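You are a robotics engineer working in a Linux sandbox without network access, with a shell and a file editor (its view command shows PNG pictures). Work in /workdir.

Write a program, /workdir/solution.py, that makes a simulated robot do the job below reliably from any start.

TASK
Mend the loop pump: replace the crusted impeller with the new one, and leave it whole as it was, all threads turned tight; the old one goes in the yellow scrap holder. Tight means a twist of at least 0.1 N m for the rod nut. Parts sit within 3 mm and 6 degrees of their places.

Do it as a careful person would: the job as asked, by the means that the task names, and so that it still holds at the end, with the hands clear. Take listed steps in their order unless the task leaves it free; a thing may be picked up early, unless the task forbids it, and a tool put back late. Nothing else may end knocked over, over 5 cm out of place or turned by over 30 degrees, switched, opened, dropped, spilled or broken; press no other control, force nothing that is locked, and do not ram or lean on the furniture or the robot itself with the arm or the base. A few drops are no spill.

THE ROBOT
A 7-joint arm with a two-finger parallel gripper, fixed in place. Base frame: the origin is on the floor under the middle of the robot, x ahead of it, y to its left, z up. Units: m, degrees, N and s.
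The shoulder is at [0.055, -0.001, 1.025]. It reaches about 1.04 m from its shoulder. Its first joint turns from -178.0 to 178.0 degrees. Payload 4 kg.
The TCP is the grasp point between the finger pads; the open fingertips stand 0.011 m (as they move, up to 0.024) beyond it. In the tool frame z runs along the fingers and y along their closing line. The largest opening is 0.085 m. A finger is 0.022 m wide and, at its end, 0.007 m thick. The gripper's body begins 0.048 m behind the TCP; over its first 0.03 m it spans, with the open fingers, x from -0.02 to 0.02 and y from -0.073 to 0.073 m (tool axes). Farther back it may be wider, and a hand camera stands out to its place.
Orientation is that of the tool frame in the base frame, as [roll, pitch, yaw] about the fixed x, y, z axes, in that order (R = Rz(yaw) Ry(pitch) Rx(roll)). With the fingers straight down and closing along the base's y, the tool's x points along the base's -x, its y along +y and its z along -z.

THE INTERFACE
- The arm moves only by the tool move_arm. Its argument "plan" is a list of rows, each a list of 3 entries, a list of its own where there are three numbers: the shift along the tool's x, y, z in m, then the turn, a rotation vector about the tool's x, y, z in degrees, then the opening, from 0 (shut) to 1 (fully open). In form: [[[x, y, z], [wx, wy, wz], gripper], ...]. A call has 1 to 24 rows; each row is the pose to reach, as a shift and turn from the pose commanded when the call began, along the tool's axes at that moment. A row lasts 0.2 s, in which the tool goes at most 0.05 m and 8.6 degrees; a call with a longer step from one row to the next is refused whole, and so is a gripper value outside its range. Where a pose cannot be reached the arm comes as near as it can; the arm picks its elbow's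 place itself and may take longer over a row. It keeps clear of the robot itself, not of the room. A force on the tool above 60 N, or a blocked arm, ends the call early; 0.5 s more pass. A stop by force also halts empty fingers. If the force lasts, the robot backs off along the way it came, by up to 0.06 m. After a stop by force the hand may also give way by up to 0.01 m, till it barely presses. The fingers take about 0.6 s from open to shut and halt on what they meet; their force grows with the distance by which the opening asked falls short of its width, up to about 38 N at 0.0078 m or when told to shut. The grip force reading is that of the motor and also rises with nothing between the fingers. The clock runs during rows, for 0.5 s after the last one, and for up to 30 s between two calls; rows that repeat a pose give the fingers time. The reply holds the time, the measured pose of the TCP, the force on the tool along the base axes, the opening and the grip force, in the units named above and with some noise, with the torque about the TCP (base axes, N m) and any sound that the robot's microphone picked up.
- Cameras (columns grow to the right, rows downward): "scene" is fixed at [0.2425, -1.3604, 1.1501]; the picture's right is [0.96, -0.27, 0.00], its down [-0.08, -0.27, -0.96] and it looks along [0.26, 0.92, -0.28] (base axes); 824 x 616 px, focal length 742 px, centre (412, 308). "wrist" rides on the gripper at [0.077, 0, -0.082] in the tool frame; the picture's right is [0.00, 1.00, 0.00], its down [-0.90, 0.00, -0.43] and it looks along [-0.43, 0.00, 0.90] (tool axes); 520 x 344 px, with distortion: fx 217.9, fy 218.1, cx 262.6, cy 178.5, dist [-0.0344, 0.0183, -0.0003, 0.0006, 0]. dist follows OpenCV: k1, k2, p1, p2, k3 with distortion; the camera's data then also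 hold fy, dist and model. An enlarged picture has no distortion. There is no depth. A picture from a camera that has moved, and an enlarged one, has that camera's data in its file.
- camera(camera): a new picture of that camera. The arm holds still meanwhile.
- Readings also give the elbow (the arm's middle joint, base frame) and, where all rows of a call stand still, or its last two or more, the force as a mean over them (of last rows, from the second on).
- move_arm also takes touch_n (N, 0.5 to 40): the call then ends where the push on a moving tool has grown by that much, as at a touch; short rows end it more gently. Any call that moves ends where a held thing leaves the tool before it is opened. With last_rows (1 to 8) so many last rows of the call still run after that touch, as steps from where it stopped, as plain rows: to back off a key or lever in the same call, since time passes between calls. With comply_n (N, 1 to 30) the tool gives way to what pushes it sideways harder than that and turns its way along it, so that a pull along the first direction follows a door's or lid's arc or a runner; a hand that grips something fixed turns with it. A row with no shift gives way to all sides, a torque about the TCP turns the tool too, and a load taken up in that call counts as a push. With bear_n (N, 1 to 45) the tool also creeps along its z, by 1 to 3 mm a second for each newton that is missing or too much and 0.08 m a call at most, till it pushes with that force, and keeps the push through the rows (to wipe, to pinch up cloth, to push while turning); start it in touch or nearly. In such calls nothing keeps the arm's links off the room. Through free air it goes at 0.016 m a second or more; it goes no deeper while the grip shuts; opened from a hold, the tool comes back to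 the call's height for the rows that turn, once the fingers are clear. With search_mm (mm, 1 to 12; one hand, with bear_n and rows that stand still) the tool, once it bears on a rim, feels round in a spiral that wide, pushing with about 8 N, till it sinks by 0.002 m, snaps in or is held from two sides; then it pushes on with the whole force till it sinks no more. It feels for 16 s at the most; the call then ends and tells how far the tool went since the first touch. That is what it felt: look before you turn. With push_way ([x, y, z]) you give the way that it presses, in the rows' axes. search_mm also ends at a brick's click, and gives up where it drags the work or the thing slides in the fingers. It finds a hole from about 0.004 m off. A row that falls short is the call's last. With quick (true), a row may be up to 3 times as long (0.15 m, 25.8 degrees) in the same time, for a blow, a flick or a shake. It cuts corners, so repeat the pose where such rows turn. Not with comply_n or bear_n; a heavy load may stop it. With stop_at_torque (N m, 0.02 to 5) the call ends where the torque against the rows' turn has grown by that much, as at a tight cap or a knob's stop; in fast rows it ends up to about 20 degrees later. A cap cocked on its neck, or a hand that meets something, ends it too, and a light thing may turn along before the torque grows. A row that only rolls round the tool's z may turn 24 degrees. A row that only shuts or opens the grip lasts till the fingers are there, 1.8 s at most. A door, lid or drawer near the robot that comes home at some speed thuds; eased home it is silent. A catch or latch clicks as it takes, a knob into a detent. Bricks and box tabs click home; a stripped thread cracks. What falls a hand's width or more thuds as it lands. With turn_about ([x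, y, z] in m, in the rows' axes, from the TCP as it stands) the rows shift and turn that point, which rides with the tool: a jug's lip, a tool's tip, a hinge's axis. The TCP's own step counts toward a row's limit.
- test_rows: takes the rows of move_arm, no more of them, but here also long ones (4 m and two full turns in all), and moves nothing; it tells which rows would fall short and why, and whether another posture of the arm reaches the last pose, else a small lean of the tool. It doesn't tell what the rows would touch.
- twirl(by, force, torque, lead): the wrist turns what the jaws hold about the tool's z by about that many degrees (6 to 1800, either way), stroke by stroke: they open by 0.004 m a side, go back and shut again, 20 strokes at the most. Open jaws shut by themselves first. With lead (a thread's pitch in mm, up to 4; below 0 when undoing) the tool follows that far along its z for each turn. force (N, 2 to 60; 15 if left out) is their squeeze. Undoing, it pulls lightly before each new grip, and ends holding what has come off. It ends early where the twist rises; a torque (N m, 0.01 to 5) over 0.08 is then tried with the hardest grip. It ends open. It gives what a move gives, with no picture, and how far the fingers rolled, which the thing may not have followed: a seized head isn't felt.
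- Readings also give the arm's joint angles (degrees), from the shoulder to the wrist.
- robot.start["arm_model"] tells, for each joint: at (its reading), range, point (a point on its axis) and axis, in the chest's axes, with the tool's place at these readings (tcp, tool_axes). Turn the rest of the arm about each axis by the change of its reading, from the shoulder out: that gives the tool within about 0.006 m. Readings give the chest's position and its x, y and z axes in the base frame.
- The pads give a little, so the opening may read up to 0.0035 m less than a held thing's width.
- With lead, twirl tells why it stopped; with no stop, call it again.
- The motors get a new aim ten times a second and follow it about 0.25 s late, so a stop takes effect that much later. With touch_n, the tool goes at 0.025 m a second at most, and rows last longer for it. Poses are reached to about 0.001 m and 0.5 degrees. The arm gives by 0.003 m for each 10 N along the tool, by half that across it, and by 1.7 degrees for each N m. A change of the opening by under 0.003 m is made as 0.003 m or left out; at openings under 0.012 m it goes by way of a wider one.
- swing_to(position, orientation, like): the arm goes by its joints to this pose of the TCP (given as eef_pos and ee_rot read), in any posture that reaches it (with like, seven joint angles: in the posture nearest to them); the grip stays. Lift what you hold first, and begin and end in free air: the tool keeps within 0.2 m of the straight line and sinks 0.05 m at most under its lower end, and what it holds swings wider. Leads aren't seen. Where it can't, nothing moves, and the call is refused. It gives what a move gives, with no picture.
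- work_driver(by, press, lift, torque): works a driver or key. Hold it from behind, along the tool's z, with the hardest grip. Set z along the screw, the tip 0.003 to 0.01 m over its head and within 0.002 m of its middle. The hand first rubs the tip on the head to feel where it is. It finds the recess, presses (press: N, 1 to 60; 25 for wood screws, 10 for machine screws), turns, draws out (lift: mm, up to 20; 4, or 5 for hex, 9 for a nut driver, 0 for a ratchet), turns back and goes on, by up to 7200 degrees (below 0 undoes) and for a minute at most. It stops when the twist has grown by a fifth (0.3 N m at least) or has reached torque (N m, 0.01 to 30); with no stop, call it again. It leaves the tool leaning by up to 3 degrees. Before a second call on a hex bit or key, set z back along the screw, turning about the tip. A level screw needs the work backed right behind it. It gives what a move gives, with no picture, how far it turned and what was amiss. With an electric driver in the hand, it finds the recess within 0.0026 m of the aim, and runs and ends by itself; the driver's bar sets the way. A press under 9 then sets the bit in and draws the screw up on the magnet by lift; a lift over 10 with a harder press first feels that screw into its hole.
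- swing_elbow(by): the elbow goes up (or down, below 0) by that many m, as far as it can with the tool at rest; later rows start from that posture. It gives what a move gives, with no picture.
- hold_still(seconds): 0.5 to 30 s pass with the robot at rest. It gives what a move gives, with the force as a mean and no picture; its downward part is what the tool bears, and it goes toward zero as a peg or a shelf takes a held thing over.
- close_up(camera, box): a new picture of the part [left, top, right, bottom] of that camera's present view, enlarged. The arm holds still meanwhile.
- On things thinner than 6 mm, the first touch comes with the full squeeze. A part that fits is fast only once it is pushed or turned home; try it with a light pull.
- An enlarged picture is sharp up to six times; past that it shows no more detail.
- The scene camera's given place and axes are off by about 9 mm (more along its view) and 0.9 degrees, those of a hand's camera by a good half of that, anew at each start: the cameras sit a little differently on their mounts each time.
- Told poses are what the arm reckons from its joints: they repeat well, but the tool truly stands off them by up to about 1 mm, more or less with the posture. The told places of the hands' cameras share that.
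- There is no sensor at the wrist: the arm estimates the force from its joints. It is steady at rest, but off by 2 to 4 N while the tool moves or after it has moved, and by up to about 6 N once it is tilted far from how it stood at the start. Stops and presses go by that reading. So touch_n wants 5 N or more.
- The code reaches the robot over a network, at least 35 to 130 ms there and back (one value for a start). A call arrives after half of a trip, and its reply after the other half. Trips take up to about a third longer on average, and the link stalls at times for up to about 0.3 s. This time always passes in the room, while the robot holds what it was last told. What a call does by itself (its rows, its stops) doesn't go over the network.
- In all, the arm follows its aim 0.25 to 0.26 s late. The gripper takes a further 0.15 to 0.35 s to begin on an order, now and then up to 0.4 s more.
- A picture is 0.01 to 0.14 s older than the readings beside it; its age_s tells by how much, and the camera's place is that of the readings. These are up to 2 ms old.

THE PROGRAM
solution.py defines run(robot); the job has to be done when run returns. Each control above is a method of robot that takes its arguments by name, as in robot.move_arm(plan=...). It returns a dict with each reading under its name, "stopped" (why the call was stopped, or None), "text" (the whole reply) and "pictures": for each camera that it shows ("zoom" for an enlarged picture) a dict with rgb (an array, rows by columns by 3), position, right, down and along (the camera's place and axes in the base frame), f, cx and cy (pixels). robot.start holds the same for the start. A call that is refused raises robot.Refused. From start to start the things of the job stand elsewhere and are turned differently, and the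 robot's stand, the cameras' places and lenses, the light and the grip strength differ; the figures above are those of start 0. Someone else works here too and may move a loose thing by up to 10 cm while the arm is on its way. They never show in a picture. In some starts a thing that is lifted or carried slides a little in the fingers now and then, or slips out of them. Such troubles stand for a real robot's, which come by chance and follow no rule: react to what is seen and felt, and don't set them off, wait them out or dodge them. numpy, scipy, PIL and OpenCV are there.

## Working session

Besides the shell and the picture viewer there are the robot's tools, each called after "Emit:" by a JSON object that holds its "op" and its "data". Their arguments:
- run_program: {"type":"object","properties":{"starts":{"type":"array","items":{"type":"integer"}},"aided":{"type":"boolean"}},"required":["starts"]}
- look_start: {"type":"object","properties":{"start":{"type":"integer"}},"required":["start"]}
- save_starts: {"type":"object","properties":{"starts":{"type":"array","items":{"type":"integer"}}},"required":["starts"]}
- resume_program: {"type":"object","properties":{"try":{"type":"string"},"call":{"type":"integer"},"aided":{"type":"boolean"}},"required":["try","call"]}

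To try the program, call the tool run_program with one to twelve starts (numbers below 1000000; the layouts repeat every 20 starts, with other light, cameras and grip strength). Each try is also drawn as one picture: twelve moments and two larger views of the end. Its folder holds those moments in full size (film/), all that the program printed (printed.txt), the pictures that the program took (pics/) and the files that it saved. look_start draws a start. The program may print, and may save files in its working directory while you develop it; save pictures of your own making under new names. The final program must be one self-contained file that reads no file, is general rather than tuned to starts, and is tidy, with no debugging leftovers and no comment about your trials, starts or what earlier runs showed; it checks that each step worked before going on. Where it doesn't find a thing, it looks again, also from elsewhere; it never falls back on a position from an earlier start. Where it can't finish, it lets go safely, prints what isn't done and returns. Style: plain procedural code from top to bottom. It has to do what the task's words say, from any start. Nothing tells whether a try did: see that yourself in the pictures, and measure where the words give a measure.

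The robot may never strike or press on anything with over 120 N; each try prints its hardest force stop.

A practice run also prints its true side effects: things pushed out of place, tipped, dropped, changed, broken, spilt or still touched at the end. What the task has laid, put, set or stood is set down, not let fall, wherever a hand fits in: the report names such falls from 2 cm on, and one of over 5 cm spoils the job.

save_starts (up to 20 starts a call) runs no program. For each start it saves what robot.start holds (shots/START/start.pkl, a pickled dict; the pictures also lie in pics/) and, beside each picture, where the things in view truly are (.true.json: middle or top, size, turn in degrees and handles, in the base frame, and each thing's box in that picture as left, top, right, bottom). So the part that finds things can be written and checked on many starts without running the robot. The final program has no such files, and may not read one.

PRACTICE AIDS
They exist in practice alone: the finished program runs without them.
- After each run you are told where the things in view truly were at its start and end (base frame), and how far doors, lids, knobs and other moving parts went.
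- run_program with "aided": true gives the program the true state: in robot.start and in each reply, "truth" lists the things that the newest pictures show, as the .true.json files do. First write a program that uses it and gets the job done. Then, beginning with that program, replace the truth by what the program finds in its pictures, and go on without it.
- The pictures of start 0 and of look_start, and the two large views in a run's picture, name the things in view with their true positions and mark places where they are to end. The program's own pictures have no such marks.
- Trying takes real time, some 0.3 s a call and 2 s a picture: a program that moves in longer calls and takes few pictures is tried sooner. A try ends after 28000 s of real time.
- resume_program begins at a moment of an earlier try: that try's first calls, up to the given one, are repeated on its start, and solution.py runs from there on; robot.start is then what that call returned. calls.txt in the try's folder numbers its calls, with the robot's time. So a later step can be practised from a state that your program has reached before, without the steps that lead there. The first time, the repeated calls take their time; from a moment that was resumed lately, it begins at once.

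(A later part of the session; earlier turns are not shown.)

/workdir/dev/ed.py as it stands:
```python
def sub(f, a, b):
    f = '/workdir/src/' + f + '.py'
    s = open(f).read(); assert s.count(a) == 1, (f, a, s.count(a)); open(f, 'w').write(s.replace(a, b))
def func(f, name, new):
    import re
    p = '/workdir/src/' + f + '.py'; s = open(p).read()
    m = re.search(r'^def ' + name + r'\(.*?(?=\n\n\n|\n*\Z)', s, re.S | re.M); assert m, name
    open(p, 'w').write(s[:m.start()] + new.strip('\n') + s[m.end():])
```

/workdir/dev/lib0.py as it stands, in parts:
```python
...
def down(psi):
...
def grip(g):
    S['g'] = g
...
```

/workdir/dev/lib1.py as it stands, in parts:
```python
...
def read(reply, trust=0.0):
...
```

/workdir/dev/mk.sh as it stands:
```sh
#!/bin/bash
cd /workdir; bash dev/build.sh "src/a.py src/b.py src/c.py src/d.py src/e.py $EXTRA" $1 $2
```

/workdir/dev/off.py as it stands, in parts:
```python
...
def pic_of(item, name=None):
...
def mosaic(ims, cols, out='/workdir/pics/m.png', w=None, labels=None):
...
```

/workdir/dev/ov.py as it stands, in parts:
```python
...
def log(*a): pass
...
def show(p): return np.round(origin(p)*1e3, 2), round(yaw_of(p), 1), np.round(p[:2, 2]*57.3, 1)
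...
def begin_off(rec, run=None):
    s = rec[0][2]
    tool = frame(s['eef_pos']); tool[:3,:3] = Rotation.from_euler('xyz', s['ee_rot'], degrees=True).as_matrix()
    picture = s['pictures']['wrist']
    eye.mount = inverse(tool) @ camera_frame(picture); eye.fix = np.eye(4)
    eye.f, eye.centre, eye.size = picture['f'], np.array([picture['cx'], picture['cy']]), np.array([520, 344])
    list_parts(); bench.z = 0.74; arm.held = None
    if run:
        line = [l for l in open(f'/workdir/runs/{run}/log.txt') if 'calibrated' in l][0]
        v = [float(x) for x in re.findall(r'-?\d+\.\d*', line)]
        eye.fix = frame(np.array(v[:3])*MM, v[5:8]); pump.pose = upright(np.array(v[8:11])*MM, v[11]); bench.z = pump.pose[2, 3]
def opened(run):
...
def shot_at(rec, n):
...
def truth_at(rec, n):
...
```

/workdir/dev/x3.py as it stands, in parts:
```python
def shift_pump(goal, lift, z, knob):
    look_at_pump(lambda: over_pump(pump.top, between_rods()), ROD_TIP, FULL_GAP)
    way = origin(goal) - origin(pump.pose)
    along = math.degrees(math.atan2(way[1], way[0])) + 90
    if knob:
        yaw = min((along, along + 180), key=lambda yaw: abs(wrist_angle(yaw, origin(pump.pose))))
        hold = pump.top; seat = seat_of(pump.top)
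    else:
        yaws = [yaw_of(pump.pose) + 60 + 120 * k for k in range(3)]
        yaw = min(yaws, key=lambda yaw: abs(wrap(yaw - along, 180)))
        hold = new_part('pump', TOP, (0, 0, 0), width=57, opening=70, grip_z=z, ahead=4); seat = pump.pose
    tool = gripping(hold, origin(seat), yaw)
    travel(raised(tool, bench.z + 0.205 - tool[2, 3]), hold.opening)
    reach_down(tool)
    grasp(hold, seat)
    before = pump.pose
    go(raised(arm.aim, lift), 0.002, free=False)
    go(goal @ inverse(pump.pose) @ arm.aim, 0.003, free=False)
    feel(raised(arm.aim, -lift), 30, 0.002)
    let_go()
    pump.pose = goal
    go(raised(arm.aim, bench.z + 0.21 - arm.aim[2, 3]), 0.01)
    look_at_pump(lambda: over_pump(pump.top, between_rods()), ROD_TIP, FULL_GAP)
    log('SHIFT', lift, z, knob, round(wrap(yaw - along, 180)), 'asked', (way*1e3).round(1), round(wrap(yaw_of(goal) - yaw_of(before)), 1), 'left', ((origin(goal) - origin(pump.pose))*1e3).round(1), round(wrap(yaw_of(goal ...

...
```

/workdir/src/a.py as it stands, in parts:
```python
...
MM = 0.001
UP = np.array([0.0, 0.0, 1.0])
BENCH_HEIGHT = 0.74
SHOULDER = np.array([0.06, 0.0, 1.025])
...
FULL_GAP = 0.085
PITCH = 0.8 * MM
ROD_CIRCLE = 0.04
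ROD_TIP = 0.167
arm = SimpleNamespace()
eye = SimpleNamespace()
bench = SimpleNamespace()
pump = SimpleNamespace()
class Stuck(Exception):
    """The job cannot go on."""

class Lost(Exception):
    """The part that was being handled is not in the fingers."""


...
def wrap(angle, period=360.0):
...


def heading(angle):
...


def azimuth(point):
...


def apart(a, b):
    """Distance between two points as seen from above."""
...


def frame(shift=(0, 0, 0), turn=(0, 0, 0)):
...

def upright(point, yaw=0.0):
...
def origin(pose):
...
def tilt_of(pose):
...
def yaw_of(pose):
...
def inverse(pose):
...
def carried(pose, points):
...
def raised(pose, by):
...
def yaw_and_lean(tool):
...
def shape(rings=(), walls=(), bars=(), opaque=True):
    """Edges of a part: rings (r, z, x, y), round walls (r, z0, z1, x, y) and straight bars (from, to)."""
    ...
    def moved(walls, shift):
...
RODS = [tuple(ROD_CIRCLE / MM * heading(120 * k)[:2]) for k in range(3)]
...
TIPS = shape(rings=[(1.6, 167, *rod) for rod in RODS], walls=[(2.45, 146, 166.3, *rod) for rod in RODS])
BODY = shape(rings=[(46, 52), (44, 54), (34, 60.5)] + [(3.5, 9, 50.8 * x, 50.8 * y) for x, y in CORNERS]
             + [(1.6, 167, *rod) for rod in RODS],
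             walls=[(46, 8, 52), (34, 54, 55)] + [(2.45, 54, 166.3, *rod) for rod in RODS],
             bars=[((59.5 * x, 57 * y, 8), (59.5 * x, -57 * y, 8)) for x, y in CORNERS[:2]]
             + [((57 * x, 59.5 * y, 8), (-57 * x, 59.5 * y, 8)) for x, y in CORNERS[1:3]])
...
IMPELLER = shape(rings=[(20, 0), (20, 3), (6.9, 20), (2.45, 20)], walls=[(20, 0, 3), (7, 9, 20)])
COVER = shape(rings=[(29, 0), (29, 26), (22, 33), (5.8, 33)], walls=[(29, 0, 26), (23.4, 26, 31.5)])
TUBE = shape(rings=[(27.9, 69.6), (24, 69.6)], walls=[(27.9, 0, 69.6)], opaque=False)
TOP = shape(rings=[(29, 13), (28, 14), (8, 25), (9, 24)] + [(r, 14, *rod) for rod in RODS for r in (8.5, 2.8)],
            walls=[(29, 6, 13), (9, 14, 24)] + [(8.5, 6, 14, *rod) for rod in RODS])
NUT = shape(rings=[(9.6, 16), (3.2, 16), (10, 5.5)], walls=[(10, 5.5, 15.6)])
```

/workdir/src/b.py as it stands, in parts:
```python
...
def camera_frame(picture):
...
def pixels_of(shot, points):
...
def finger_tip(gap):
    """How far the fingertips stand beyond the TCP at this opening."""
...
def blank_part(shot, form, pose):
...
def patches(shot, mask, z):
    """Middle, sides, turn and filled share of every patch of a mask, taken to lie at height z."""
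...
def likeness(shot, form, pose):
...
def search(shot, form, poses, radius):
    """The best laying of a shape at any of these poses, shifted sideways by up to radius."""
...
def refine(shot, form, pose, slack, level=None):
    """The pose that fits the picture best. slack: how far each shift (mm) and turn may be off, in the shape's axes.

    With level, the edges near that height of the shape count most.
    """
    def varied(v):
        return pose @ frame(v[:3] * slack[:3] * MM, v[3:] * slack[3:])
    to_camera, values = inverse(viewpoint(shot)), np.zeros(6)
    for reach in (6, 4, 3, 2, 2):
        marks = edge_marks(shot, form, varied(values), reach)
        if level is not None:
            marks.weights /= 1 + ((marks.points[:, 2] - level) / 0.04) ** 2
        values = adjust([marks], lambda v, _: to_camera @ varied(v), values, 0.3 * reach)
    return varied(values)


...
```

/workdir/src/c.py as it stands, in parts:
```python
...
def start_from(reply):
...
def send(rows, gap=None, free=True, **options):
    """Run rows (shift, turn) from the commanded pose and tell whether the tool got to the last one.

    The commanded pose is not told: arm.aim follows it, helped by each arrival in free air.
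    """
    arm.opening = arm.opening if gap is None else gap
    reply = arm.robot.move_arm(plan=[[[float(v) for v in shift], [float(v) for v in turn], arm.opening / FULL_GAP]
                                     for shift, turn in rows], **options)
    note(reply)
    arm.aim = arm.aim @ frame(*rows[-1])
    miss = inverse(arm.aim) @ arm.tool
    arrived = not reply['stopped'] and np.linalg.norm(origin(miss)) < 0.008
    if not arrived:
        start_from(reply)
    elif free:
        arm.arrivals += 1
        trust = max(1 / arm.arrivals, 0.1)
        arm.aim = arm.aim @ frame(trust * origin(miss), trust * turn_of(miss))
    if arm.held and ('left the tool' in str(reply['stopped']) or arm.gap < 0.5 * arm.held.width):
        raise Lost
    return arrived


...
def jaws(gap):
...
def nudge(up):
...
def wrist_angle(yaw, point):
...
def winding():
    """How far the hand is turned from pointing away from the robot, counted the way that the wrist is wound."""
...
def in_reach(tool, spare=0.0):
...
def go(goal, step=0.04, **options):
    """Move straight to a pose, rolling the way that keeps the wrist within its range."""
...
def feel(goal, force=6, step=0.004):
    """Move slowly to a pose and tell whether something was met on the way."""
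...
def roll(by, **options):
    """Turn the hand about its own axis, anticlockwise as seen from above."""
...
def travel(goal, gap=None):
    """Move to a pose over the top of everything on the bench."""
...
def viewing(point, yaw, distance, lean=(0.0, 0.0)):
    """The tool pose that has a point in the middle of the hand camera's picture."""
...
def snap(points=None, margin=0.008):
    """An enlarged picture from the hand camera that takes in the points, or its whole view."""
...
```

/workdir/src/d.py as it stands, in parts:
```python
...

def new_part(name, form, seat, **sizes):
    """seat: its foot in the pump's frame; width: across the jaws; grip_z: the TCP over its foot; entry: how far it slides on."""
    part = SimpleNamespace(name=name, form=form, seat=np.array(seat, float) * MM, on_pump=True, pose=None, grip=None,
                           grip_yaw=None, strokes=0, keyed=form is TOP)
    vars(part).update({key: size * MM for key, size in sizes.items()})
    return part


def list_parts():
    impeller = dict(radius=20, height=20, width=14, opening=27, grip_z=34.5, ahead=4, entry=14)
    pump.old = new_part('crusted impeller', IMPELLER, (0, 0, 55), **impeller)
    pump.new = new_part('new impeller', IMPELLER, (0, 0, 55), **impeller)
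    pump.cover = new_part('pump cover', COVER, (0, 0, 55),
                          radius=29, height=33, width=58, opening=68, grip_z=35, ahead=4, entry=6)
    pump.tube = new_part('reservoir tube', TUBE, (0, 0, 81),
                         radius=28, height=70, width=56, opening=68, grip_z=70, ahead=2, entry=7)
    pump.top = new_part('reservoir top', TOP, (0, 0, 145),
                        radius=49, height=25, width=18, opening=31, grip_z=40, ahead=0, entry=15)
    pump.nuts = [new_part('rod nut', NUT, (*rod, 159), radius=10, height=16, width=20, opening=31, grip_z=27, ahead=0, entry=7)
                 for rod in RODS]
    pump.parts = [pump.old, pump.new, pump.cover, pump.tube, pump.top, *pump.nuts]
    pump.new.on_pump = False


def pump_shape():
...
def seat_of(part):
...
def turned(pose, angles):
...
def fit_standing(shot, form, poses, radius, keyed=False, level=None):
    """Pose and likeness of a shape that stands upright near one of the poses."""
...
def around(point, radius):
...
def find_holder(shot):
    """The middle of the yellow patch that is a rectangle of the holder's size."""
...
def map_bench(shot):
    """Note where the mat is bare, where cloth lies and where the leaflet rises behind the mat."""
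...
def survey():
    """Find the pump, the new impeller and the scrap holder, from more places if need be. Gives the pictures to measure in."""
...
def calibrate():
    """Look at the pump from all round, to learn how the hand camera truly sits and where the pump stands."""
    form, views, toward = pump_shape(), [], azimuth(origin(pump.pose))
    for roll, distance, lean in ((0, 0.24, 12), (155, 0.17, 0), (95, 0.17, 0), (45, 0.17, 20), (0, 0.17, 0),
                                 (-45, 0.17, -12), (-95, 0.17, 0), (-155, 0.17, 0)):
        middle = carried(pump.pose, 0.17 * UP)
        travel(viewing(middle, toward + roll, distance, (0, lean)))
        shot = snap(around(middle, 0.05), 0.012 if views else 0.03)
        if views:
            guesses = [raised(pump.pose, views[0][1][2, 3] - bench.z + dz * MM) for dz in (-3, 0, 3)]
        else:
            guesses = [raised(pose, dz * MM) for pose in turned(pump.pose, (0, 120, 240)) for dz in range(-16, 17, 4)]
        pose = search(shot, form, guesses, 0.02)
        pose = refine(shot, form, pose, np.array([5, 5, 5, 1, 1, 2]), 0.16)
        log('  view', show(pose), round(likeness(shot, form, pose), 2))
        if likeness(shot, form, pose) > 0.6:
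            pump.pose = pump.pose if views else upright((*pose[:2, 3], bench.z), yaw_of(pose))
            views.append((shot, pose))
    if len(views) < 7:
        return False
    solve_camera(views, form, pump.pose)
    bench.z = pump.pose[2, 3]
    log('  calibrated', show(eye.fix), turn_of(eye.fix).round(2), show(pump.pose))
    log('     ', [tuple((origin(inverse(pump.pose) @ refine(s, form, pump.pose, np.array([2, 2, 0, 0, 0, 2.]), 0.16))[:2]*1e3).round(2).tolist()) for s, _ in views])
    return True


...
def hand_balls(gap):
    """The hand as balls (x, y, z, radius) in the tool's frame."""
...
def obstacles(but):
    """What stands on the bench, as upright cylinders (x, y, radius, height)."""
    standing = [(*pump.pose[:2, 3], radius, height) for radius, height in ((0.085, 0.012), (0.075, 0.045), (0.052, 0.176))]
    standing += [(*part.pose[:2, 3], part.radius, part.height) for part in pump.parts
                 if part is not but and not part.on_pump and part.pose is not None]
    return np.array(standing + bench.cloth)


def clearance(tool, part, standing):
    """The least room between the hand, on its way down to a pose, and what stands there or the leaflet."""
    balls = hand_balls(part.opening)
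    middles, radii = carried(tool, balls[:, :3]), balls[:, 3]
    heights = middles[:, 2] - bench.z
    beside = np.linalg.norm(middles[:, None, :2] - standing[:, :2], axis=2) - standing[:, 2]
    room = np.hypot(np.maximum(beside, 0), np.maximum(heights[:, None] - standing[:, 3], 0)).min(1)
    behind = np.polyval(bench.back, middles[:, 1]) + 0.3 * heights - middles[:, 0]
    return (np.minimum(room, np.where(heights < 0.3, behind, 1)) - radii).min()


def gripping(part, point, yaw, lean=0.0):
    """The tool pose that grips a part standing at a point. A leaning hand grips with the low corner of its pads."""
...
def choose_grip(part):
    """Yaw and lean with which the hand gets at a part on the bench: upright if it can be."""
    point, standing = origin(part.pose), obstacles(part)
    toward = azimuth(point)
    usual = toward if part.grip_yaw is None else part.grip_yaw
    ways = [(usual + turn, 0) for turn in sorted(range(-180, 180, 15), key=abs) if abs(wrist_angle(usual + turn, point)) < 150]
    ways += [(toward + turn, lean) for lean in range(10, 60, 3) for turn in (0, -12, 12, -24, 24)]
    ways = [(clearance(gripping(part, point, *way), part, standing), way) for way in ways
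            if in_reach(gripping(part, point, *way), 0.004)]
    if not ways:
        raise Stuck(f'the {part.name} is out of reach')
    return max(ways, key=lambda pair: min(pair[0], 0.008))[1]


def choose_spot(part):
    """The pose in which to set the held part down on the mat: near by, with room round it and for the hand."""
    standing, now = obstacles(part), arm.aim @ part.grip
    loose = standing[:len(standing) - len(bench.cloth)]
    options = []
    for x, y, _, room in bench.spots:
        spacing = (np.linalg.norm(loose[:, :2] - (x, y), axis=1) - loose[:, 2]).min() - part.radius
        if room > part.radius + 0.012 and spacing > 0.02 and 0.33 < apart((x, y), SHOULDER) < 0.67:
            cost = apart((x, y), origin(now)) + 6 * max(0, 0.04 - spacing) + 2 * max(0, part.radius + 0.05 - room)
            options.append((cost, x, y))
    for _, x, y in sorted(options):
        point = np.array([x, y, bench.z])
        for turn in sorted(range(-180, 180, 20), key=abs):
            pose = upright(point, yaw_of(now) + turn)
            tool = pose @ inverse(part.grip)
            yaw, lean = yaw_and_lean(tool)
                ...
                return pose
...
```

```bash
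cd /workdir; cat > dev/p.py <<'EOF'
from ed import *
sub('a', "PITCH = 0.8 * MM\n", "ROOM = 0.011\nPITCH = 0.8 * MM\n")
sub('a', '''class Lost(Exception):
    """The part that was being handled is not in the fingers."""''', '''class Again(Exception):
    """The part was missed or got away, so the step has to begin anew."""''')
sub('b', "slack: how far each shift (mm) and turn may be off, in the shape's axes.", "slack: how far each shift (mm) and turn may be off, in the base's axes.")
sub('b', "        return pose @ frame(v[:3] * slack[:3] * MM, v[3:] * slack[3:])", "        return frame(origin(pose) + v[:3] * slack[:3] * MM, v[3:] * slack[3:]) @ frame(-origin(pose)) @ pose")
sub('c', "arm.gap < 0.5 * arm.held.width):\n        raise Lost", "arm.gap < 0.5 * arm.width):\n        raise Again")
func('d', 'new_part', '''
def new_part(name, form, seat, **sizes):
    """seat: its foot in the pump's frame; width: across the jaws; grip_z: the TCP over its foot;
    ahead: its axis ahead of the TCP, so that the fingers pass the rods; entry: how far it slides on."""
    part = SimpleNamespace(name=name, form=form, seat=np.array(seat, float) * MM, on_pump=True, pose=None, grip=None,
                           grip_yaw=None, rise=0.0, caught=True, keyed=form is TOP)
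    vars(part).update({key: size * MM for key, size in sizes.items()})
    return part
''')
func('d', 'list_parts', '''
def list_parts():
    impeller = dict(radius=20, height=20, width=14, grip_z=34.5, ahead=4, entry=14)
    pump.old = new_part('crusted impeller', IMPELLER, (0, 0, 55), **impeller)
    pump.new = new_part('new impeller', IMPELLER, (0, 0, 55), **impeller)
    pump.cover = new_part('pump cover', COVER, (0, 0, 55), radius=29, height=33, width=58, grip_z=35, ahead=4, entry=6)
    pump.tube = new_part('reservoir tube', TUBE, (0, 0, 81), radius=28, height=70, width=56, grip_z=70, ahead=2, entry=7)
    pump.top = new_part('reservoir top', TOP, (0, 0, 145), radius=49, height=25, width=18, grip_z=40, ahead=0, entry=16)
    pump.nuts = [new_part('rod nut', NUT, (*rod, 159), radius=10, height=16, width=20, grip_z=27, ahead=0, entry=8)
                 for rod in RODS]
    pump.whole = new_part('pump', BODY, (0, 0, 0), width=57, grip_z=142, ahead=4)
    pump.parts = [pump.old, pump.new, pump.cover, pump.tube, pump.top, *pump.nuts]
    pump.new.on_pump = False
''')
sub('d', """                 if part is not but and not part.on_pump and part.pose is not None]""", """                 if part is not but and part.pose is not None]""")
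sub('d', '''"""What stands on the bench, as upright cylinders (x, y, radius, height)."""''', '''"""What stands on the bench or has a place kept there, as upright cylinders (x, y, radius, height)."""''')
sub('d', "def clearance(tool, part, standing):", "def clearance(tool, width, standing):")
sub('d', "hand_balls(part.opening)", "hand_balls(width + ROOM)")
sub('d', "clearance(gripping(part, point, *way), part, standing)", "clearance(gripping(part, point, *way), part.width, standing)")
func('d', 'choose_spot', '''
def choose_spot(part, now):
    """The pose in which to set a part down on the mat: near to where it is now, with room round it and for the hand."""
    standing = obstacles(part)
    loose = standing[:len(standing) - len(bench.cloth)]
    options = []
    for x, y, _, room in bench.spots:
        spacing = (np.linalg.norm(loose[:, :2] - (x, y), axis=1) - loose[:, 2]).min() - part.radius
        if room > part.radius + 0.005 and spacing > 0.02 and 0.33 < apart((x, y), SHOULDER) < 0.68:
            cost = apart((x, y), origin(now)) + 6 * max(0, 0.04 - spacing) + 2 * max(0, part.radius + 0.05 - room)
            options.append((cost, x, y))
    for _, x, y in sorted(options):
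        point = np.array([x, y, bench.z])
        for turn in sorted(range(-180, 180, 20), key=abs):
            pose = upright(point, yaw_of(now) + turn)
            tool = pose @ inverse(part.grip)
            yaw, lean = yaw_and_lean(tool)
            if abs(wrist_angle(yaw, point)) < (130 if np.linalg.norm(lean) < 15 else 45) and in_reach(tool, 0.01) \\
                    and clearance(tool, part.width, standing) > 0.015:
                return pose
    raise Stuck(f'there is no room on the mat for the {part.name}')


def keep_places():
    """Choose the places of the large parts first, so that the small ones do not take up the room."""
    for part in (pump.top, pump.tube, pump.cover):
        part.grip = inverse(gripping(part, np.zeros(3), 0))
        part.pose = choose_spot(part, pump.pose)
''')
sub('d', """    if len(views) < 7:
        return False
""", """    if len(views) < 7:
        raise Again
""")
sub('d', "for s, _ in views])\n    return True", "for s, _ in views])")
EOF
cd dev; python p.py; cd ..; cat > src/e.py <<'EOF'

# ---------------------------------------------------------------------------------------------- looking before each step

def snap_past_held(points, margin=0.008):
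    shot = snap(points, margin)
    if arm.held:
        blank_part(shot, arm.held.form, shot.tool @ arm.held.grip)
    return shot


def look_at_pump(post, level, gap=None):
    """Measure the pump from the pose post(), which depends on where the pump stands; follow it if it has been moved."""
    for _ in range(4):
        travel(post(), gap)
        shot = snap_past_held(np.concatenate([around(carried(pump.pose, z * UP), 0.05) for z in (0.05, ROD_TIP)]))
        pose, score = fit_standing(shot, pump_shape(), turned(pump.pose, (-6, -3, 0, 3, 6)), 0.014, True, level)
        log('  pump', show(pose), round(score, 2))
        if score > 0.5:
            moved, pump.pose = apart(origin(pose), origin(pump.pose)), pose
            if moved < 0.008:
                return
        else:
            seek_pump()
    raise Stuck('the pump was not found again')


def look_at_rod_tips():
    shot = snap_past_held(carried(pump.pose, TIPS.points), 0.004)
    for _ in range(2):
        pump.pose = refine(shot, TIPS, pump.pose, np.array([1, 1, 0, 0, 0, 1.5]))
    log('  tips', show(pump.pose), round(likeness(shot, TIPS, pump.pose), 2))


def seek_pump():
    middle = carried(pump.pose, 0.1 * UP)
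    travel(viewing(middle, azimuth(middle), 0.36, (0, 15)))
    shot = snap_past_held(around(middle, 0.17))
    pose, score = fit_standing(shot, pump_shape(), turned(pump.pose, range(-45, 46, 5)), 0.12, True)
    log('  seek pump', show(pose), round(score, 2))
    if score > 0.45:
        pump.pose = pose


def look_at_part(part):
    """Measure a part on the bench from over it, following it if it has been moved. Gives the yaw and lean to grip it with."""
    for _ in range(5):
        way = choose_grip(part)
        post = raised(gripping(part, origin(part.pose), *way), 0.02) @ frame((0, 0, -0.035))
        if apart(origin(post), origin(arm.aim)) < 0.025 and abs(wrap(way[0] - yaw_and_lean(arm.aim)[0])) < 10:
            go(post, gap=part.width + 2 * ROOM)
        else:
            travel(post, part.width + 2 * ROOM)
        shot = snap(carried(part.pose, part.form.points), 0.02)
        pose, score = fit_standing(shot, part.form, turned(part.pose, (-8, -4, 0, 4, 8) if part.keyed else (0,)), 0.02, part.keyed)
        log('  part', part.name, np.round(way), show(pose), round(score, 2))
        if score > 0.55:
            moved, part.pose = apart(origin(pose), origin(part.pose)), pose
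            if moved < 0.012:
                return way
        else:
            seek_part(part)
    raise Stuck(f'the {part.name} was not found')


def seek_part(part):
    middle = origin(part.pose)
    travel(viewing(middle, azimuth(middle), 0.33, (0, 25)), FULL_GAP)
    shot = snap(around(middle, 0.15))
    for other in pump.parts:
        if other is not part and not other.on_pump and other.pose is not None:
            blank_part(shot, other.form, other.pose)
    blank_part(shot, pump_shape(), pump.pose)
    pose, score = fit_standing(shot, part.form, turned(part.pose, range(-60, 60, 5) if part.keyed else (0,)), 0.13, part.keyed)
    log('  seek part', show(pose), round(score, 2))
    if score > 0.4:
        part.pose = pose


def look_in_hand():
    """Measure how the held part sits in the fingers; it may have slid or swung between the pads."""
    part = arm.held
    shot = snap(carried(arm.tool @ part.grip, part.form.points), 0.01)
    firm, loose = np.array([3, 3, 0, 0, 0, 3 * part.keyed]), np.array([3, 3, 2, 2, 2, 3 * part.keyed])
    pose = refine(shot, part.form, search(shot, part.form, turned(shot.tool @ part.grip, (-3, 0, 3) if part.keyed else (0,)), 0.004), firm)
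    pinch = frame((0, 0, finger_tip(part.width) - 0.006))
    slid = [shot.tool @ pinch @ frame((0, 0, dz * MM), (0, swing, 0)) @ inverse(pinch) @ part.grip
            for dz in range(-4, 15, 3) for swing in range(-24, 25, 6)]
    other = max((refine(shot, part.form, guess, loose) for guess in (pose, search(shot, part.form, slid, 0.008))),
                key=lambda laying: likeness(shot, part.form, laying))
    log('  in hand', part.name, 'was', (origin(part.grip)*1e3).round(2), 'firm', (origin(inverse(shot.tool) @ pose)*1e3).round(2), round(likeness(shot, part.form, pose), 2), 'loose', (origin(inverse(shot.tool) @ other)*1e3).round(2), (shot.tool[:3, :3].T @ (other[:3, 2] - pose[:3, 2])*57.3).round(1)[:2], round(likeness(shot, part.form, other), 2))
    if likeness(shot, part.form, other) > likeness(shot, part.form, pose) + 0.06 \
            and (abs(other[2, 3] - pose[2, 3]) > 0.0015 or tilt_of(inverse(pose) @ other) > 2.5):
        pose = other
        log('  SLID')
    part.grip = inverse(shot.tool) @ pose


def sits_square(part):
    """Whether the held part sits in the fingers as it should for fitting."""
    look_in_hand()
    return tilt_of(frame(turn=(180, 0, 0)) @ part.grip) < 2.5 and abs(part.grip[0, 3] - part.ahead) < 0.0015 \
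        and abs(part.grip[2, 3] - part.grip_z) < 0.003


# ---------------------------------------------------------------------------------------------- taking and setting down

def reach_down(tool):
    """Lower the open fingers round a part; they must meet nothing on the way."""
    if feel(tool) and np.linalg.norm(origin(arm.tool) - origin(tool)) > 0.002:
        log('  met something', (arm.tool[2, 3] - tool[2, 3])*1e3)
        raise Again


def grasp(part, pose, width):
    """Shut the jaws on a part that is in this pose."""
    arm.width = width
    jaws(0.0)
    if not -0.004 < arm.gap - width < 0.003:
        raise Again
    part.grip = inverse(arm.tool) @ pose
    part.grip[1, 3] = 0
    arm.held = part


def let_go():
    arm.held = None
    jaws(arm.width + ROOM)


def rise_clear():
    """Draw the empty hand straight up until it is over the pump's height."""
    go(raised(arm.aim, max(bench.z + 0.21 - arm.aim[2, 3], 0.01)), 0.015)


def between_rods():
    """The tool's yaw that puts the camera between two rods and winds the wrist least."""
    return min((yaw_of(pump.pose) + 60 + 120 * k for k in range(3)), key=lambda yaw: abs(wrist_angle(yaw, origin(pump.pose))))


def over_pump(part, yaw):
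    """The pose over a seated part in which the fingers clear the pump."""
    tool = gripping(part, origin(seat_of(part)), yaw)
    return raised(tool, bench.z + 0.225 - tool[2, 3])


def grip_on_pump(part, yaw):
    """Look at the pump, then reach down and grip a seated part with the tool at the yaw()."""
    look_at_pump(lambda: over_pump(part, yaw()), min(part.seat[2] + part.grip_z, ROD_TIP), FULL_GAP)
    tool = gripping(part, origin(seat_of(part)), yaw())
    go(raised(tool, bench.z + 0.205 - tool[2, 3]), gap=part.width + ROOM)
    reach_down(tool)
    grasp(part, seat_of(part), part.width)


def take_off_pump(part):
    grip_on_pump(part, between_rods)
    part.on_pump = False
    if feel(raised(arm.aim, part.entry + 0.003), 10):
        log('  lift met something')
    go(raised(arm.aim, bench.z + ROD_TIP + 0.012 - (arm.aim @ part.grip)[2, 3]), 0.015)


def take_off_bench(part):
    yaw, lean = look_at_part(part)
    tool = gripping(part, origin(part.pose), yaw, lean)
    go(raised(tool, part.height + 0.026 - part.grip_z + 0.008 * (lean > 0)), gap=part.width + ROOM)
    reach_down(tool)
    grasp(part, part.pose, part.width)
    go(raised(arm.aim, 0.015), 0.01)


def set_down(pose):
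    """Lower the held part until it stands in this pose, and let go."""
    part = arm.held
    travel(raised(pose, 0.025) @ inverse(part.grip))
    look_in_hand()
    go(raised(pose, 0.012) @ inverse(part.grip), 0.012)
    touched = feel(raised(pose, -0.008) @ inverse(part.grip), 5, 0.002)
    log('  down', touched, ((arm.tool @ part.grip)[2, 3] - pose[2, 3])*1e3)
    part.pose, part.grip_yaw = pose, yaw_and_lean(arm.aim)[0]
    let_go()
    go(raised(arm.aim, part.height + 0.04 - part.grip_z), 0.015)


def park():
    set_down(choose_spot(arm.held, arm.aim @ arm.held.grip))


def scrap():
    """Set the held part down in the middle of the scrap holder."""
    part, standing = arm.held, obstacles(arm.held)
    poses = [pose for pose in turned(upright(bench.holder), range(0, 360, 15))
             if abs(wrist_angle(yaw_and_lean(pose @ inverse(part.grip))[0], bench.holder)) < 150]
    set_down(max(poses, key=lambda pose: clearance(raised(pose, 0.06) @ inverse(part.grip), part.width, standing)))


def shift_pump(by):
    """Take the whole pump by its tube, ease its weight off the mat and slide it by a few cm."""
    goal, across = frame(by) @ pump.pose, math.degrees(math.atan2(by[1], by[0])) + 90
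    grip_on_pump(pump.whole, lambda: min((yaw_of(pump.pose) + 60 + 120 * k for k in range(3)), key=lambda yaw: abs(wrap(yaw - across, 180))))
    go(raised(arm.aim, 0.012), 0.002, free=False)
    go(frame(by) @ arm.aim, 0.003, free=False)
    go(raised(arm.aim, -0.012), 0.002, free=False)
    let_go()
    pump.pose = goal
    rise_clear()


# ---------------------------------------------------------------------------------------------- fitting parts

def insert(part, yaw, rest=0.0):
    """Slide the held part on until it stands rest over its seat. yaw() is the tool's yaw, where the part leaves that free."""
    def holding(height):
        pose = raised(seat_of(part), height)
        if not part.keyed:
            pose = pose @ frame(turn=(yaw() - yaw_and_lean(pose @ inverse(part.grip))[0]) * UP)
        return pose @ inverse(part.grip)

    def height():
        return (arm.tool @ part.grip)[2, 3] - seat_of(part)[2, 3]
    over_rods = ROD_TIP - part.seat[2]
    for _ in range(3):
        look_at_pump(lambda: holding(over_rods + 0.028), min(part.seat[2] + part.entry, ROD_TIP))
        if over_rods < 0.03:
            look_at_rod_tips()
        if not sits_square(part):
            break
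        go(holding(over_rods + 0.006), 0.01)
        if over_rods > 0.03:
            if feel(holding(part.entry + 0.004)):
                log('  met something', show(arm.tool @ part.grip))
        error = inverse(seat_of(part)) @ arm.tool @ part.grip
        log('    off', (origin(error)*1e3).round(2), round(yaw_of(error), 1))
        touched = feel(holding(rest - 0.006), 5, 0.002)
        log('  inserted', part.name, touched, round(height()*1e3, 2), arm.force, (origin(inverse(seat_of(part)) @ arm.tool @ part.grip)*1e3).round(2)[:2])
        for _ in range(2):
            if rest + 0.001 < height() < part.entry + 0.002:
                feel_way_in()
                log('  SEARCHED', round(height()*1e3, 2), arm.force, (origin(inverse(seat_of(part)) @ arm.tool @ part.grip)*1e3).round(2)[:2])
        if height() < rest + 0.001:
            part.on_pump, part.pose = True, None
            return
        go(raised(arm.aim, max(part.entry + 0.004 - height(), 0.002)), 0.003, free=False)
    park()
    raise Again


def feel_way_in():
    """The held part stands on a rim: feel round for the way in, pressing lightly."""
    start_from(arm.robot.move_arm(plan=[[[0, 0, 0], [0, 0, 0], 0.0]] * 3, bear_n=8, search_mm=2))


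def install(part):
    take_off_bench(part)
    insert(part, between_rods)
    let_go()
    rise_clear()


# ---------------------------------------------------------------------------------------------- the nuts

STROKE = 320
THREAD = 0.005
LEAD = PITCH * STROKE / 360


def come_round_nut(nut, wound):
    """Bring the open jaws round a nut on its rod."""
    def yaw():
        return azimuth(origin(seat_of(nut))) + wound
    look_at_pump(lambda: over_pump(nut, yaw()), ROD_TIP, 0.06)
    tool = gripping(nut, origin(seat_of(nut)) + nut.rise * UP, yaw())
    go(raised(tool, 0.018), gap=nut.width + ROOM)
    reach_down(tool)


def grip_nut(nut, wound):
    """With the open jaws round a nut: wind the wrist, centre on the nut and shut. Gives the nut's height over its seat, as seen."""
    if abs(wound - winding()) > 5:
        roll(wound - winding())
    guess = raised(seat_of(nut), nut.rise)
    shot = snap(carried(guess, NUT.points))
    pose, score = fit_standing(shot, NUT, [guess], 0.005)
    seen = refine(shot, NUT, pose, np.array([3, 3, 2, 0, 0, 0]))[2, 3] - seat_of(nut)[2, 3]
    log('  nut', show(pose)[0], round(score, 2), 'rise', round(nut.rise*1e3, 2), 'seen', round(seen*1e3, 2), 'moved', ((origin(pose) - origin(guess))*1e3).round(2)[:2])
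    if score < 0.5:
        raise Again
    pump.pose = frame(origin(pose) - origin(guess)) @ pump.pose
    go(gripping(nut, origin(pose), yaw_of(arm.aim)))
    grasp(nut, pose, nut.width)
    return seen


def comes_away(nut):
    """Pull lightly on the held nut. If it follows, lift it off its rod; if not, ease off again."""
    before = arm.tool[2, 3]
    nudge(0.0025)
    log('  pull', round((arm.tool[2, 3] - before)*1e3, 2))
    if arm.tool[2, 3] - before < 0.0013:
        nudge(-0.0025)
        return False
    nut.on_pump = nut.caught = False
    nut.grip = inverse(arm.tool) @ upright(origin(arm.tool) - nut.grip_z * UP)
    go(raised(arm.aim, 0.015), 0.005)
    return True


def undo(nut):
    """Unscrew a nut and lift it off its rod."""
    come_round_nut(nut, -STROKE / 2)
    for _ in range(14):
        grip_nut(nut, -STROKE / 2)
        roll(STROKE, free=False)
        nut.rise = min(nut.rise + LEAD, THREAD)
        if nut.rise > 0.8 * THREAD and comes_away(nut):
            return
        let_go()
    raise Stuck('a rod nut does not come off')


def do_up(nut):
    """Set a nut on its rod, start it until a light pull shows that it has caught, and run it down."""
    if nut.on_pump:
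        come_round_nut(nut, STROKE / 2)
    else:
        take_off_bench(nut)
    for _ in range(16):
        if not nut.on_pump:
            insert(nut, lambda: azimuth(origin(seat_of(nut))) + STROKE / 2, THREAD)
            nut.rise = THREAD - LEAD / 2
        if not arm.held:
            grip_nut(nut, STROKE / 2)
        if not nut.caught:
            nudge(-0.0008)
        free = roll(-STROKE, free=False, **({'stop_at_torque': 0.4} if nut.caught else {}))
        log('  stroke', free, arm.twist)
        nut.rise = max(nut.rise - LEAD, 0.0)
        if not nut.caught and nut.rise < THREAD - 2 * LEAD:
            if comes_away(nut):
                continue
            nut.caught = True
        let_go()
        if nut.rise == 0:
            return rise_clear()
    raise Stuck('a rod nut does not catch its thread')


def tighten(nut):
    """Turn a nut until the twist is reached, and once more to see that it holds."""
    come_round_nut(nut, 70)
    for _ in range(6):
        seen = grip_nut(nut, 70)
        arm.held = None
        reply = arm.robot.twirl(by=270, torque=0.2, lead=PITCH / MM, force=30)
        start_from(reply)
        let_go()
        log('  twirl', reply['stopped'], reply.get('fingers rolled'))
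        if 'torque asked' in str(reply['stopped']) and abs(reply['fingers rolled']) < 30 and seen < 0.0015:
            return rise_clear()
    raise Stuck('a rod nut does not come tight')


# ---------------------------------------------------------------------------------------------- the job

def prepare(robot):
    arm.robot, arm.opening, arm.width, arm.held = robot, FULL_GAP, FULL_GAP - ROOM, None
    start_from(robot.start)
    picture = robot.start['pictures']['wrist']
    eye.mount, eye.fix = inverse(arm.tool) @ camera_frame(picture), np.eye(4)
    eye.f, eye.centre, eye.size = picture['f'], np.array([picture['cx'], picture['cy']]), np.array(picture['rgb'].shape[1::-1])
    bench.z = BENCH_HEIGHT
    list_parts()


def get_bearings():
    overview, holder_view = survey()
    calibrate()
    map_bench(overview)
    bench.holder = find_holder(holder_view) - 0.016 * UP
    log('  holder', bench.holder.round(4))
    pump.new.pose[2, 3] = bench.z + 0.004


def persist(step, *args):
    """Do a step, and again from its start if the part is missed or gets away."""
    for _ in range(6):
        log('STEP', step.__name__, [getattr(a, 'name', a) for a in args])
        try:
            return step(*args)
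        except Again:
            dropped, arm.held = arm.held, None
            log('  AGAIN', dropped is not None)
            jaws(max(arm.opening, arm.width + ROOM))
            if dropped and not dropped.on_pump:
                fell_from = arm.tool @ dropped.grip
                dropped.pose = upright((*fell_from[:2, 3], bench.z), yaw_of(fell_from))
            rise_clear()
    raise Stuck('a part keeps getting away')


def bring_near(part):
    take_off_bench(part)
    park()


def remove(part):
    if not part.on_pump:
        take_off_bench(part)
    elif part.form is NUT:
        undo(part)
    else:
        take_off_pump(part)
    if part is pump.old:
        scrap()
    else:
        park()


def run(robot):
    prepare(robot)
    persist(get_bearings)
    too_far = max(apart(origin(seat_of(nut)), SHOULDER) for nut in pump.nuts) - 0.672
    outward = too_far * heading(azimuth(origin(pump.pose)))
    if too_far > 0.004:
        persist(shift_pump, -outward)
    keep_places()
    persist(bring_near, pump.new)
    for part in (*pump.nuts, pump.top, pump.tube, pump.cover, pump.old):
        persist(remove, part)
    for part in (pump.new, pump.cover, pump.tube, pump.top):
        persist(install, part)
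    for nut in pump.nuts[::-1]:
        persist(do_up, nut)
    for nut in pump.nuts[::-1]:
        persist(tighten, nut)
    if too_far > 0.004:
        persist(shift_pump, outward)
    look_at_pump(lambda: over_pump(pump.top, between_rods()), ROD_TIP, FULL_GAP)
EOF
bash dev/mk.sh; grep -n "Lost\|\.opening" src/*.py | grep -v "arm.opening"
cat > dev/t10.py <<'EOF'
exec(open('/workdir/dev/ov.py').read())
for run in ('014_start5', '014_start8', '014_start19', '013_start0', '013_start4', '013_start6', '011_start14', '011_start9', '011_start7'):
    rec = opened(run)
    n = min(i for i, r in enumerate(rec) if r[0] == 'close_up')
    map_bench(shot_at(rec, n))
    too_far = max(apart(origin(seat_of(nut)), SHOULDER) for nut in pump.nuts) - 0.672
    if too_far > 0.004: pump.pose = frame(-too_far * heading(azimuth(origin(pump.pose)))) @ pump.pose
    t = time.time()
    try:
        keep_places()
        for p in (pump.new, *pump.nuts):
            p.grip = inverse(gripping(p, np.zeros(3), 0)); p.pose = choose_spot(p, seat_of(p))
    except Stuck as e: print(e)
    print(run, (pump.pose[:2, 3]*100).round(), [tuple((p.pose[:2, 3]*100).round().astype(int).tolist()) for p in pump.parts if p.pose is not None], round(time.time() - t, 1))
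EOF
python dev/t10.py
```

```text
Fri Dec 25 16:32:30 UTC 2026
there is no room on the mat for the rod nut
014_start5 [ 48. -48.] [(42, -37), (42, -29), (49, -32), (61, -35), (40, -58), (67, -28)] 0.1
there is no room on the mat for the rod nut
014_start8 [ 43. -52.] [(36, -40), (64, -34), (43, -37), (57, -41), (49, -34)] 0.1
there is no room on the mat for the new impeller
014_start19 [ 51. -47.] [(27, -62), (30, -52), (39, -59)] 0.0
there is no room on the mat for the rod nut
013_start0 [ 42. -50.] [(34, -38), (28, -44), (57, -44), (30, -62), (28, -52)] 0.1
013_start4 [ 50. -42.] [(48, -28), (60, -29), (36, -49), (37, -31), (43, -55), (36, -41), (37, -56)] 0.0
013_start6 [ 38. -35.] [(51, -26), (51, -44), (54, -35), (42, -52), (45, -23), (33, -47), (60, -41)] 0.0
011_start14 [ 50. -45.] [(57, -32), (42, -32), (36, -41), (37, -56), (49, -31), (33, -34), (30, -47)] 0.1
011_start9 [ 52. -45.] [(33, -47), (63, -34), (37, -40), (39, -56), (43, -34), (31, -34), (52, -32)] 0.1
011_start7 [ 41. -28.] [(55, -22), (57, -34), (49, -41), (33, -43), (28, -31), (28, -25), (42, -41)] 0.0
```

```bash
cd /workdir; cat > dev/t11.py <<'EOF'
exec(open('/workdir/dev/ov.py').read())
ims = []
for run in ('014_start5', '014_start8', '014_start19', '013_start0', '013_start4', '011_start7'):
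    rec = opened(run)
    n = min(i for i, r in enumerate(rec) if r[0] == 'close_up')
    s = shot_at(rec, n); map_bench(s)
    im = s.rgb.copy()
    for x, y, z, room in bench.spots:
        if 0.33 < apart((x, y), SHOULDER) < 0.68:
            cv2.circle(im, tuple(pixels_of(s, np.array([x, y, z])).astype(int).tolist()), 1, (255, 0, 0), -1)
    for r in (0.33, 0.68):
        cv2.polylines(im, [pixels_of(s, np.array([SHOULDER*(1,1,0) + r*heading(a) + bench.z*UP for a in range(-90, 30, 3)])).astype(np.int32)], False, (0, 0, 255))
    ims.append(im)
mosaic(ims, 3)
EOF
python dev/t11.py
```

```text
(no output)
```

View /workdir/pics/m.png

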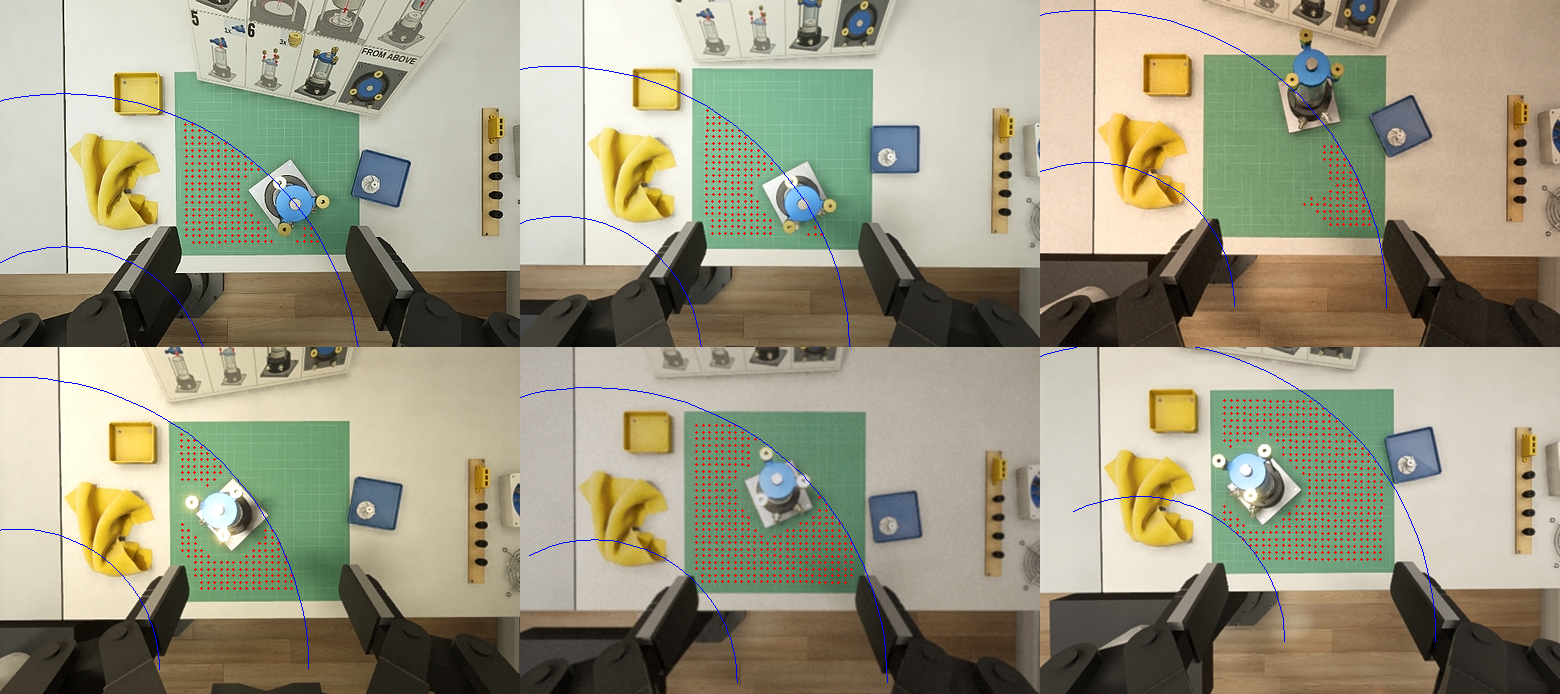

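```bash
cd /workdir; cat > dev/p.py <<'EOF'
from ed import *
func('b', 'colour_mask', '''
def colour_mask(rgb, hues, least_saturation):
    """The pixels of these hues, once the pale bench top has been made neutral."""
    image = cv2.GaussianBlur(rgb, (0, 0), 1.0).astype(np.float32)
    palest = image.min(2)
    low, high = np.percentile(palest, (65, 85))
    white = np.median(image[(low <= palest) & (palest <= high)], axis=0)
    hsv = cv2.cvtColor((image * white.min() / white).astype(np.uint8), cv2.COLOR_RGB2HSV)
    return cv2.inRange(hsv, (hues[0], least_saturation, 25), (hues[1], 255, 255))
''')
EOF
cd dev; python p.py; cd ..; ls shots | tr '\n' ' '; cat > dev/t11.py <<'EOF'
exec(open('/workdir/dev/ov.py').read())
import glob
def hsv_of(rgb):
    image = cv2.GaussianBlur(rgb, (0, 0), 1.0).astype(np.float32)
    palest = image.min(2)
    low, high = np.percentile(palest, (65, 85))
    white = np.median(image[(low <= palest) & (palest <= high)], axis=0)
    return cv2.cvtColor((image * white.min() / white).astype(np.uint8), cv2.COLOR_RGB2HSV), white
def stats(rgb):
    hsv, white = hsv_of(rgb); out = []
    for lo, hi, s in ((40, 93, 40), (94, 130, 60), (12, 39, 120)):
        m = (hsv[..., 0] >= lo) & (hsv[..., 0] <= hi) & (hsv[..., 1] > s) & (hsv[..., 2] > 60)
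        m = cv2.erode(m.astype(np.uint8), np.ones((5, 5))) > 0
        out.append((np.percentile(hsv[m][:, 0], (3, 97)).astype(int).tolist(), np.percentile(hsv[m][:, 1], (3, 50)).astype(int).tolist()) if m.any() else None)
    return white.astype(int), *out
for run in ('014_start5', '014_start8', '014_start19', '013_start0', '013_start4', '013_start6', '011_start14', '011_start9', '011_start7'):
    rec = opened(run); n = min(i for i, r in enumerate(rec) if r[0] == 'close_up')
    print(run, *stats(pic_of(rec[n])['rgb']))
for f in sorted(glob.glob('/workdir/shots/*/start.pkl'))[:20:2]:
    print(f[15:18], *stats(pickle.load(open(f, 'rb'))['pictures']['scene']['rgb'])[:2])
EOF
python dev/t11.py
```

```text
0 1 10 11 12 13 14 15 16 17 18 19 2 3 4 5 6 7 8 9 014_start5 [202 203 189] ([73, 76], [73, 79]) ([105, 109], [94, 112]) ([15, 25], [125, 180])
014_start8 [216 215 202] ([74, 77], [73, 78]) ([105, 109], [95, 109]) ([21, 25], [132, 186])
014_start19 [202 178 151] ([75, 77], [76, 82]) ([106, 111], [89, 107]) ([20, 26], [138, 188])
013_start0 [216 207 178] ([72, 76], [69, 82]) ([105, 110], [70, 114]) ([20, 25], [130, 193])
013_start4 [183 176 164] ([73, 76], [72, 79]) ([105, 110], [92, 107]) ([15, 26], [126, 178])
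013_start6 [209 202 182] ([73, 75], [70, 79]) ([105, 110], [78, 103]) ([15, 25], [126, 186])
011_start14 [170 172 155] ([73, 76], [83, 89]) ([107, 110], [107, 124]) ([21, 26], [148, 201])
011_start9 [177 177 162] ([75, 78], [81, 89]) ([105, 110], [82, 114]) ([21, 25], [141, 193])
011_start7 [215 209 195] ([73, 76], [72, 79]) ([104, 110], [68, 82]) ([21, 25], [136, 187])
0/s [194 180 152] ([75, 77], [79, 86])
10/ [190 168 141] ([77, 79], [82, 89])
12/ [165 173 144] ([80, 86], [70, 77])
14/ [189 180 156] ([76, 78], [84, 88])
16/ [192 186 159] ([77, 79], [77, 85])
18/ [204 197 165] ([76, 80], [78, 84])
2/s [228 212 184] ([76, 79], [80, 86])
4/s [172 168 148] ([79, 82], [76, 83])
6/s [191 182 154] ([76, 80], [76, 84])
8/s [204 198 180] ([76, 79], [74, 81])
```

```bash
cd /workdir; cat > dev/t11.py <<'EOF'
exec(open('/workdir/dev/ov.py').read())
for run in ('014_start5', '014_start8', '014_start19', '013_start0', '013_start4', '013_start6', '011_start14', '011_start9', '011_start7'):
    rec = opened(run); n = min(i for i, r in enumerate(rec) if r[0] == 'close_up')
    s = shot_at(rec, n); fix = eye.fix; eye.fix = np.eye(4)
    out = []
    for sat in (40, 55, 70):
        ps = patches(s, colour_mask(s.rgb, (98, 120), sat), bench.z + 0.159)
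        p = min(ps, key=lambda p: apart(p.middle, origin(pump.pose)))
        out.append((round(apart(p.middle, origin(pump.pose))*1e3), (p.sides*1e3).astype(int).tolist()))
    T = truth_at(rec, n)
    tray = T['blue spares tray'][0]['centre']
    for sat in (40, 55):
        p = min(patches(s, colour_mask(s.rgb, (98, 120), sat), bench.z + 0.01), key=lambda p: apart(p.middle, tray))
        out.append((round(apart(p.middle, tray)*1e3), (p.sides*1e3).astype(int).tolist(), round(p.fill, 2)))
    eye.fix = fix
    h = [t for k, t in T.items() if 'holder' in k][0][0]; h = h.get('top', h.get('centre'))
    out.append(((find_holder(s) - h)*1e3).round(1)[:2])
    print(run, *out)
EOF
python dev/t11.py
```

```text
Traceback (most recent call last):
  File "/workdir/dev/t11.py", line 11, in <module>
    tray = T['blue spares tray'][0]['centre']
           ~^^^^^^^^^^^^^^^^^^^^
KeyError: 'blue spares tray'
```

```bash
cd /workdir; python - <<'EOF'
s = open('dev/t11.py').read()
s = s.replace("T = truth_at(rec, n)", "T = {}\n    for k in range(12):\n        for name, t in truth_at(rec, k).items(): T.setdefault(name, t)").replace("T['blue spares tray'][0]['centre']", "T['new impeller'][0]['centre']")
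open('dev/t11.py', 'w').write(s)
EOF
python dev/t11.py; python -c "
import json;print(json.load(open('/workdir/shots/5/pics/'+[f for f in __import__('os').listdir('/workdir/shots/5/pics') if 'scene.true' in f][0])))" | cut -c1-700
```

```text
014_start5 (4, [60, 64]) (4, [60, 63]) (4, [61, 60]) (27, [115, 113], 0.95) (27, [114, 111], 0.95) [-2.8 -2.6]
014_start8 (1, [61, 58]) (2, [58, 61]) (2, [57, 60]) (23, [109, 109], 0.99) (23, [106, 109], 0.98) [-3.6 -2.6]
014_start19 (3, [68, 58]) (3, [68, 58]) (3, [68, 58]) (22, [112, 113], 0.94) (22, [110, 111], 0.95) [-1.3 -3.1]
013_start0 (8, [67, 77]) (3, [55, 58]) (9, [61, 35]) (23, [111, 110], 0.94) (23, [110, 107], 0.95) [-2.3 -2.5]
013_start4 (7, [63, 62]) (7, [62, 60]) (7, [63, 55]) (20, [110, 111], 0.95) (20, [107, 109], 0.95) [-3.1 -4. ]
013_start6 (3, [62, 59]) (4, [62, 58]) (4, [61, 56]) (24, [112, 112], 0.95) (24, [111, 110], 0.95) [-1.5 -3.4]
011_start14 (4, [59, 69]) (4, [59, 69]) (3, [59, 67]) (29, [112, 114], 0.95) (29, [111, 113], 0.94) [-0.8 -2.5]
011_start9 (5, [62, 59]) (5, [61, 58]) (6, [61, 57]) (26, [110, 114], 0.95) (26, [109, 112], 0.95) [-1.5 -2.3]
011_start7 (6, [66, 55]) (7, [52, 64]) (11, [42, 61]) (34, [112, 113], 0.94) (33, [110, 111], 0.95) [-9.8 -5.8]
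{'time_s': 0.0, 'things': [{'name': 'loop pump', 'centre': [0.504, -0.505, 0.823], 'size': [0.12, 0.126, 0.166], 'yaw': -54.0, 'tilt': 0, 'foot_top_z': [0.74, 0.906], 'box': [397, 348, 498, 467]}, {'name': 'new impeller', 'centre': [0.53, -0.697, 0.754], 'size': [0.04, 0.04, 0.02], 'yaw': -105.0, 'tilt': 0, 'foot_top_z': [0.744, 0.764], 'box': [551, 467, 584, 491]}, {'name': 'pump cover', 'centre': [0.506, -0.504, 0.811], 'size': [0.058, 0.058, 0.033], 'yaw': -54.0, 'tilt': 0, 'foot_top_z': [0.795, 0.828], 'box': [429, 384, 470, 414]}, {'name': 'reservoir tube', 'centre': [0.506, -0.504, 0.856], 'size': [0.056, 0.056, 0.07], 'yaw': -54.0, 'tilt': 0, 'foot_top_z': [0.821, 0.891], 'box': [429,
```

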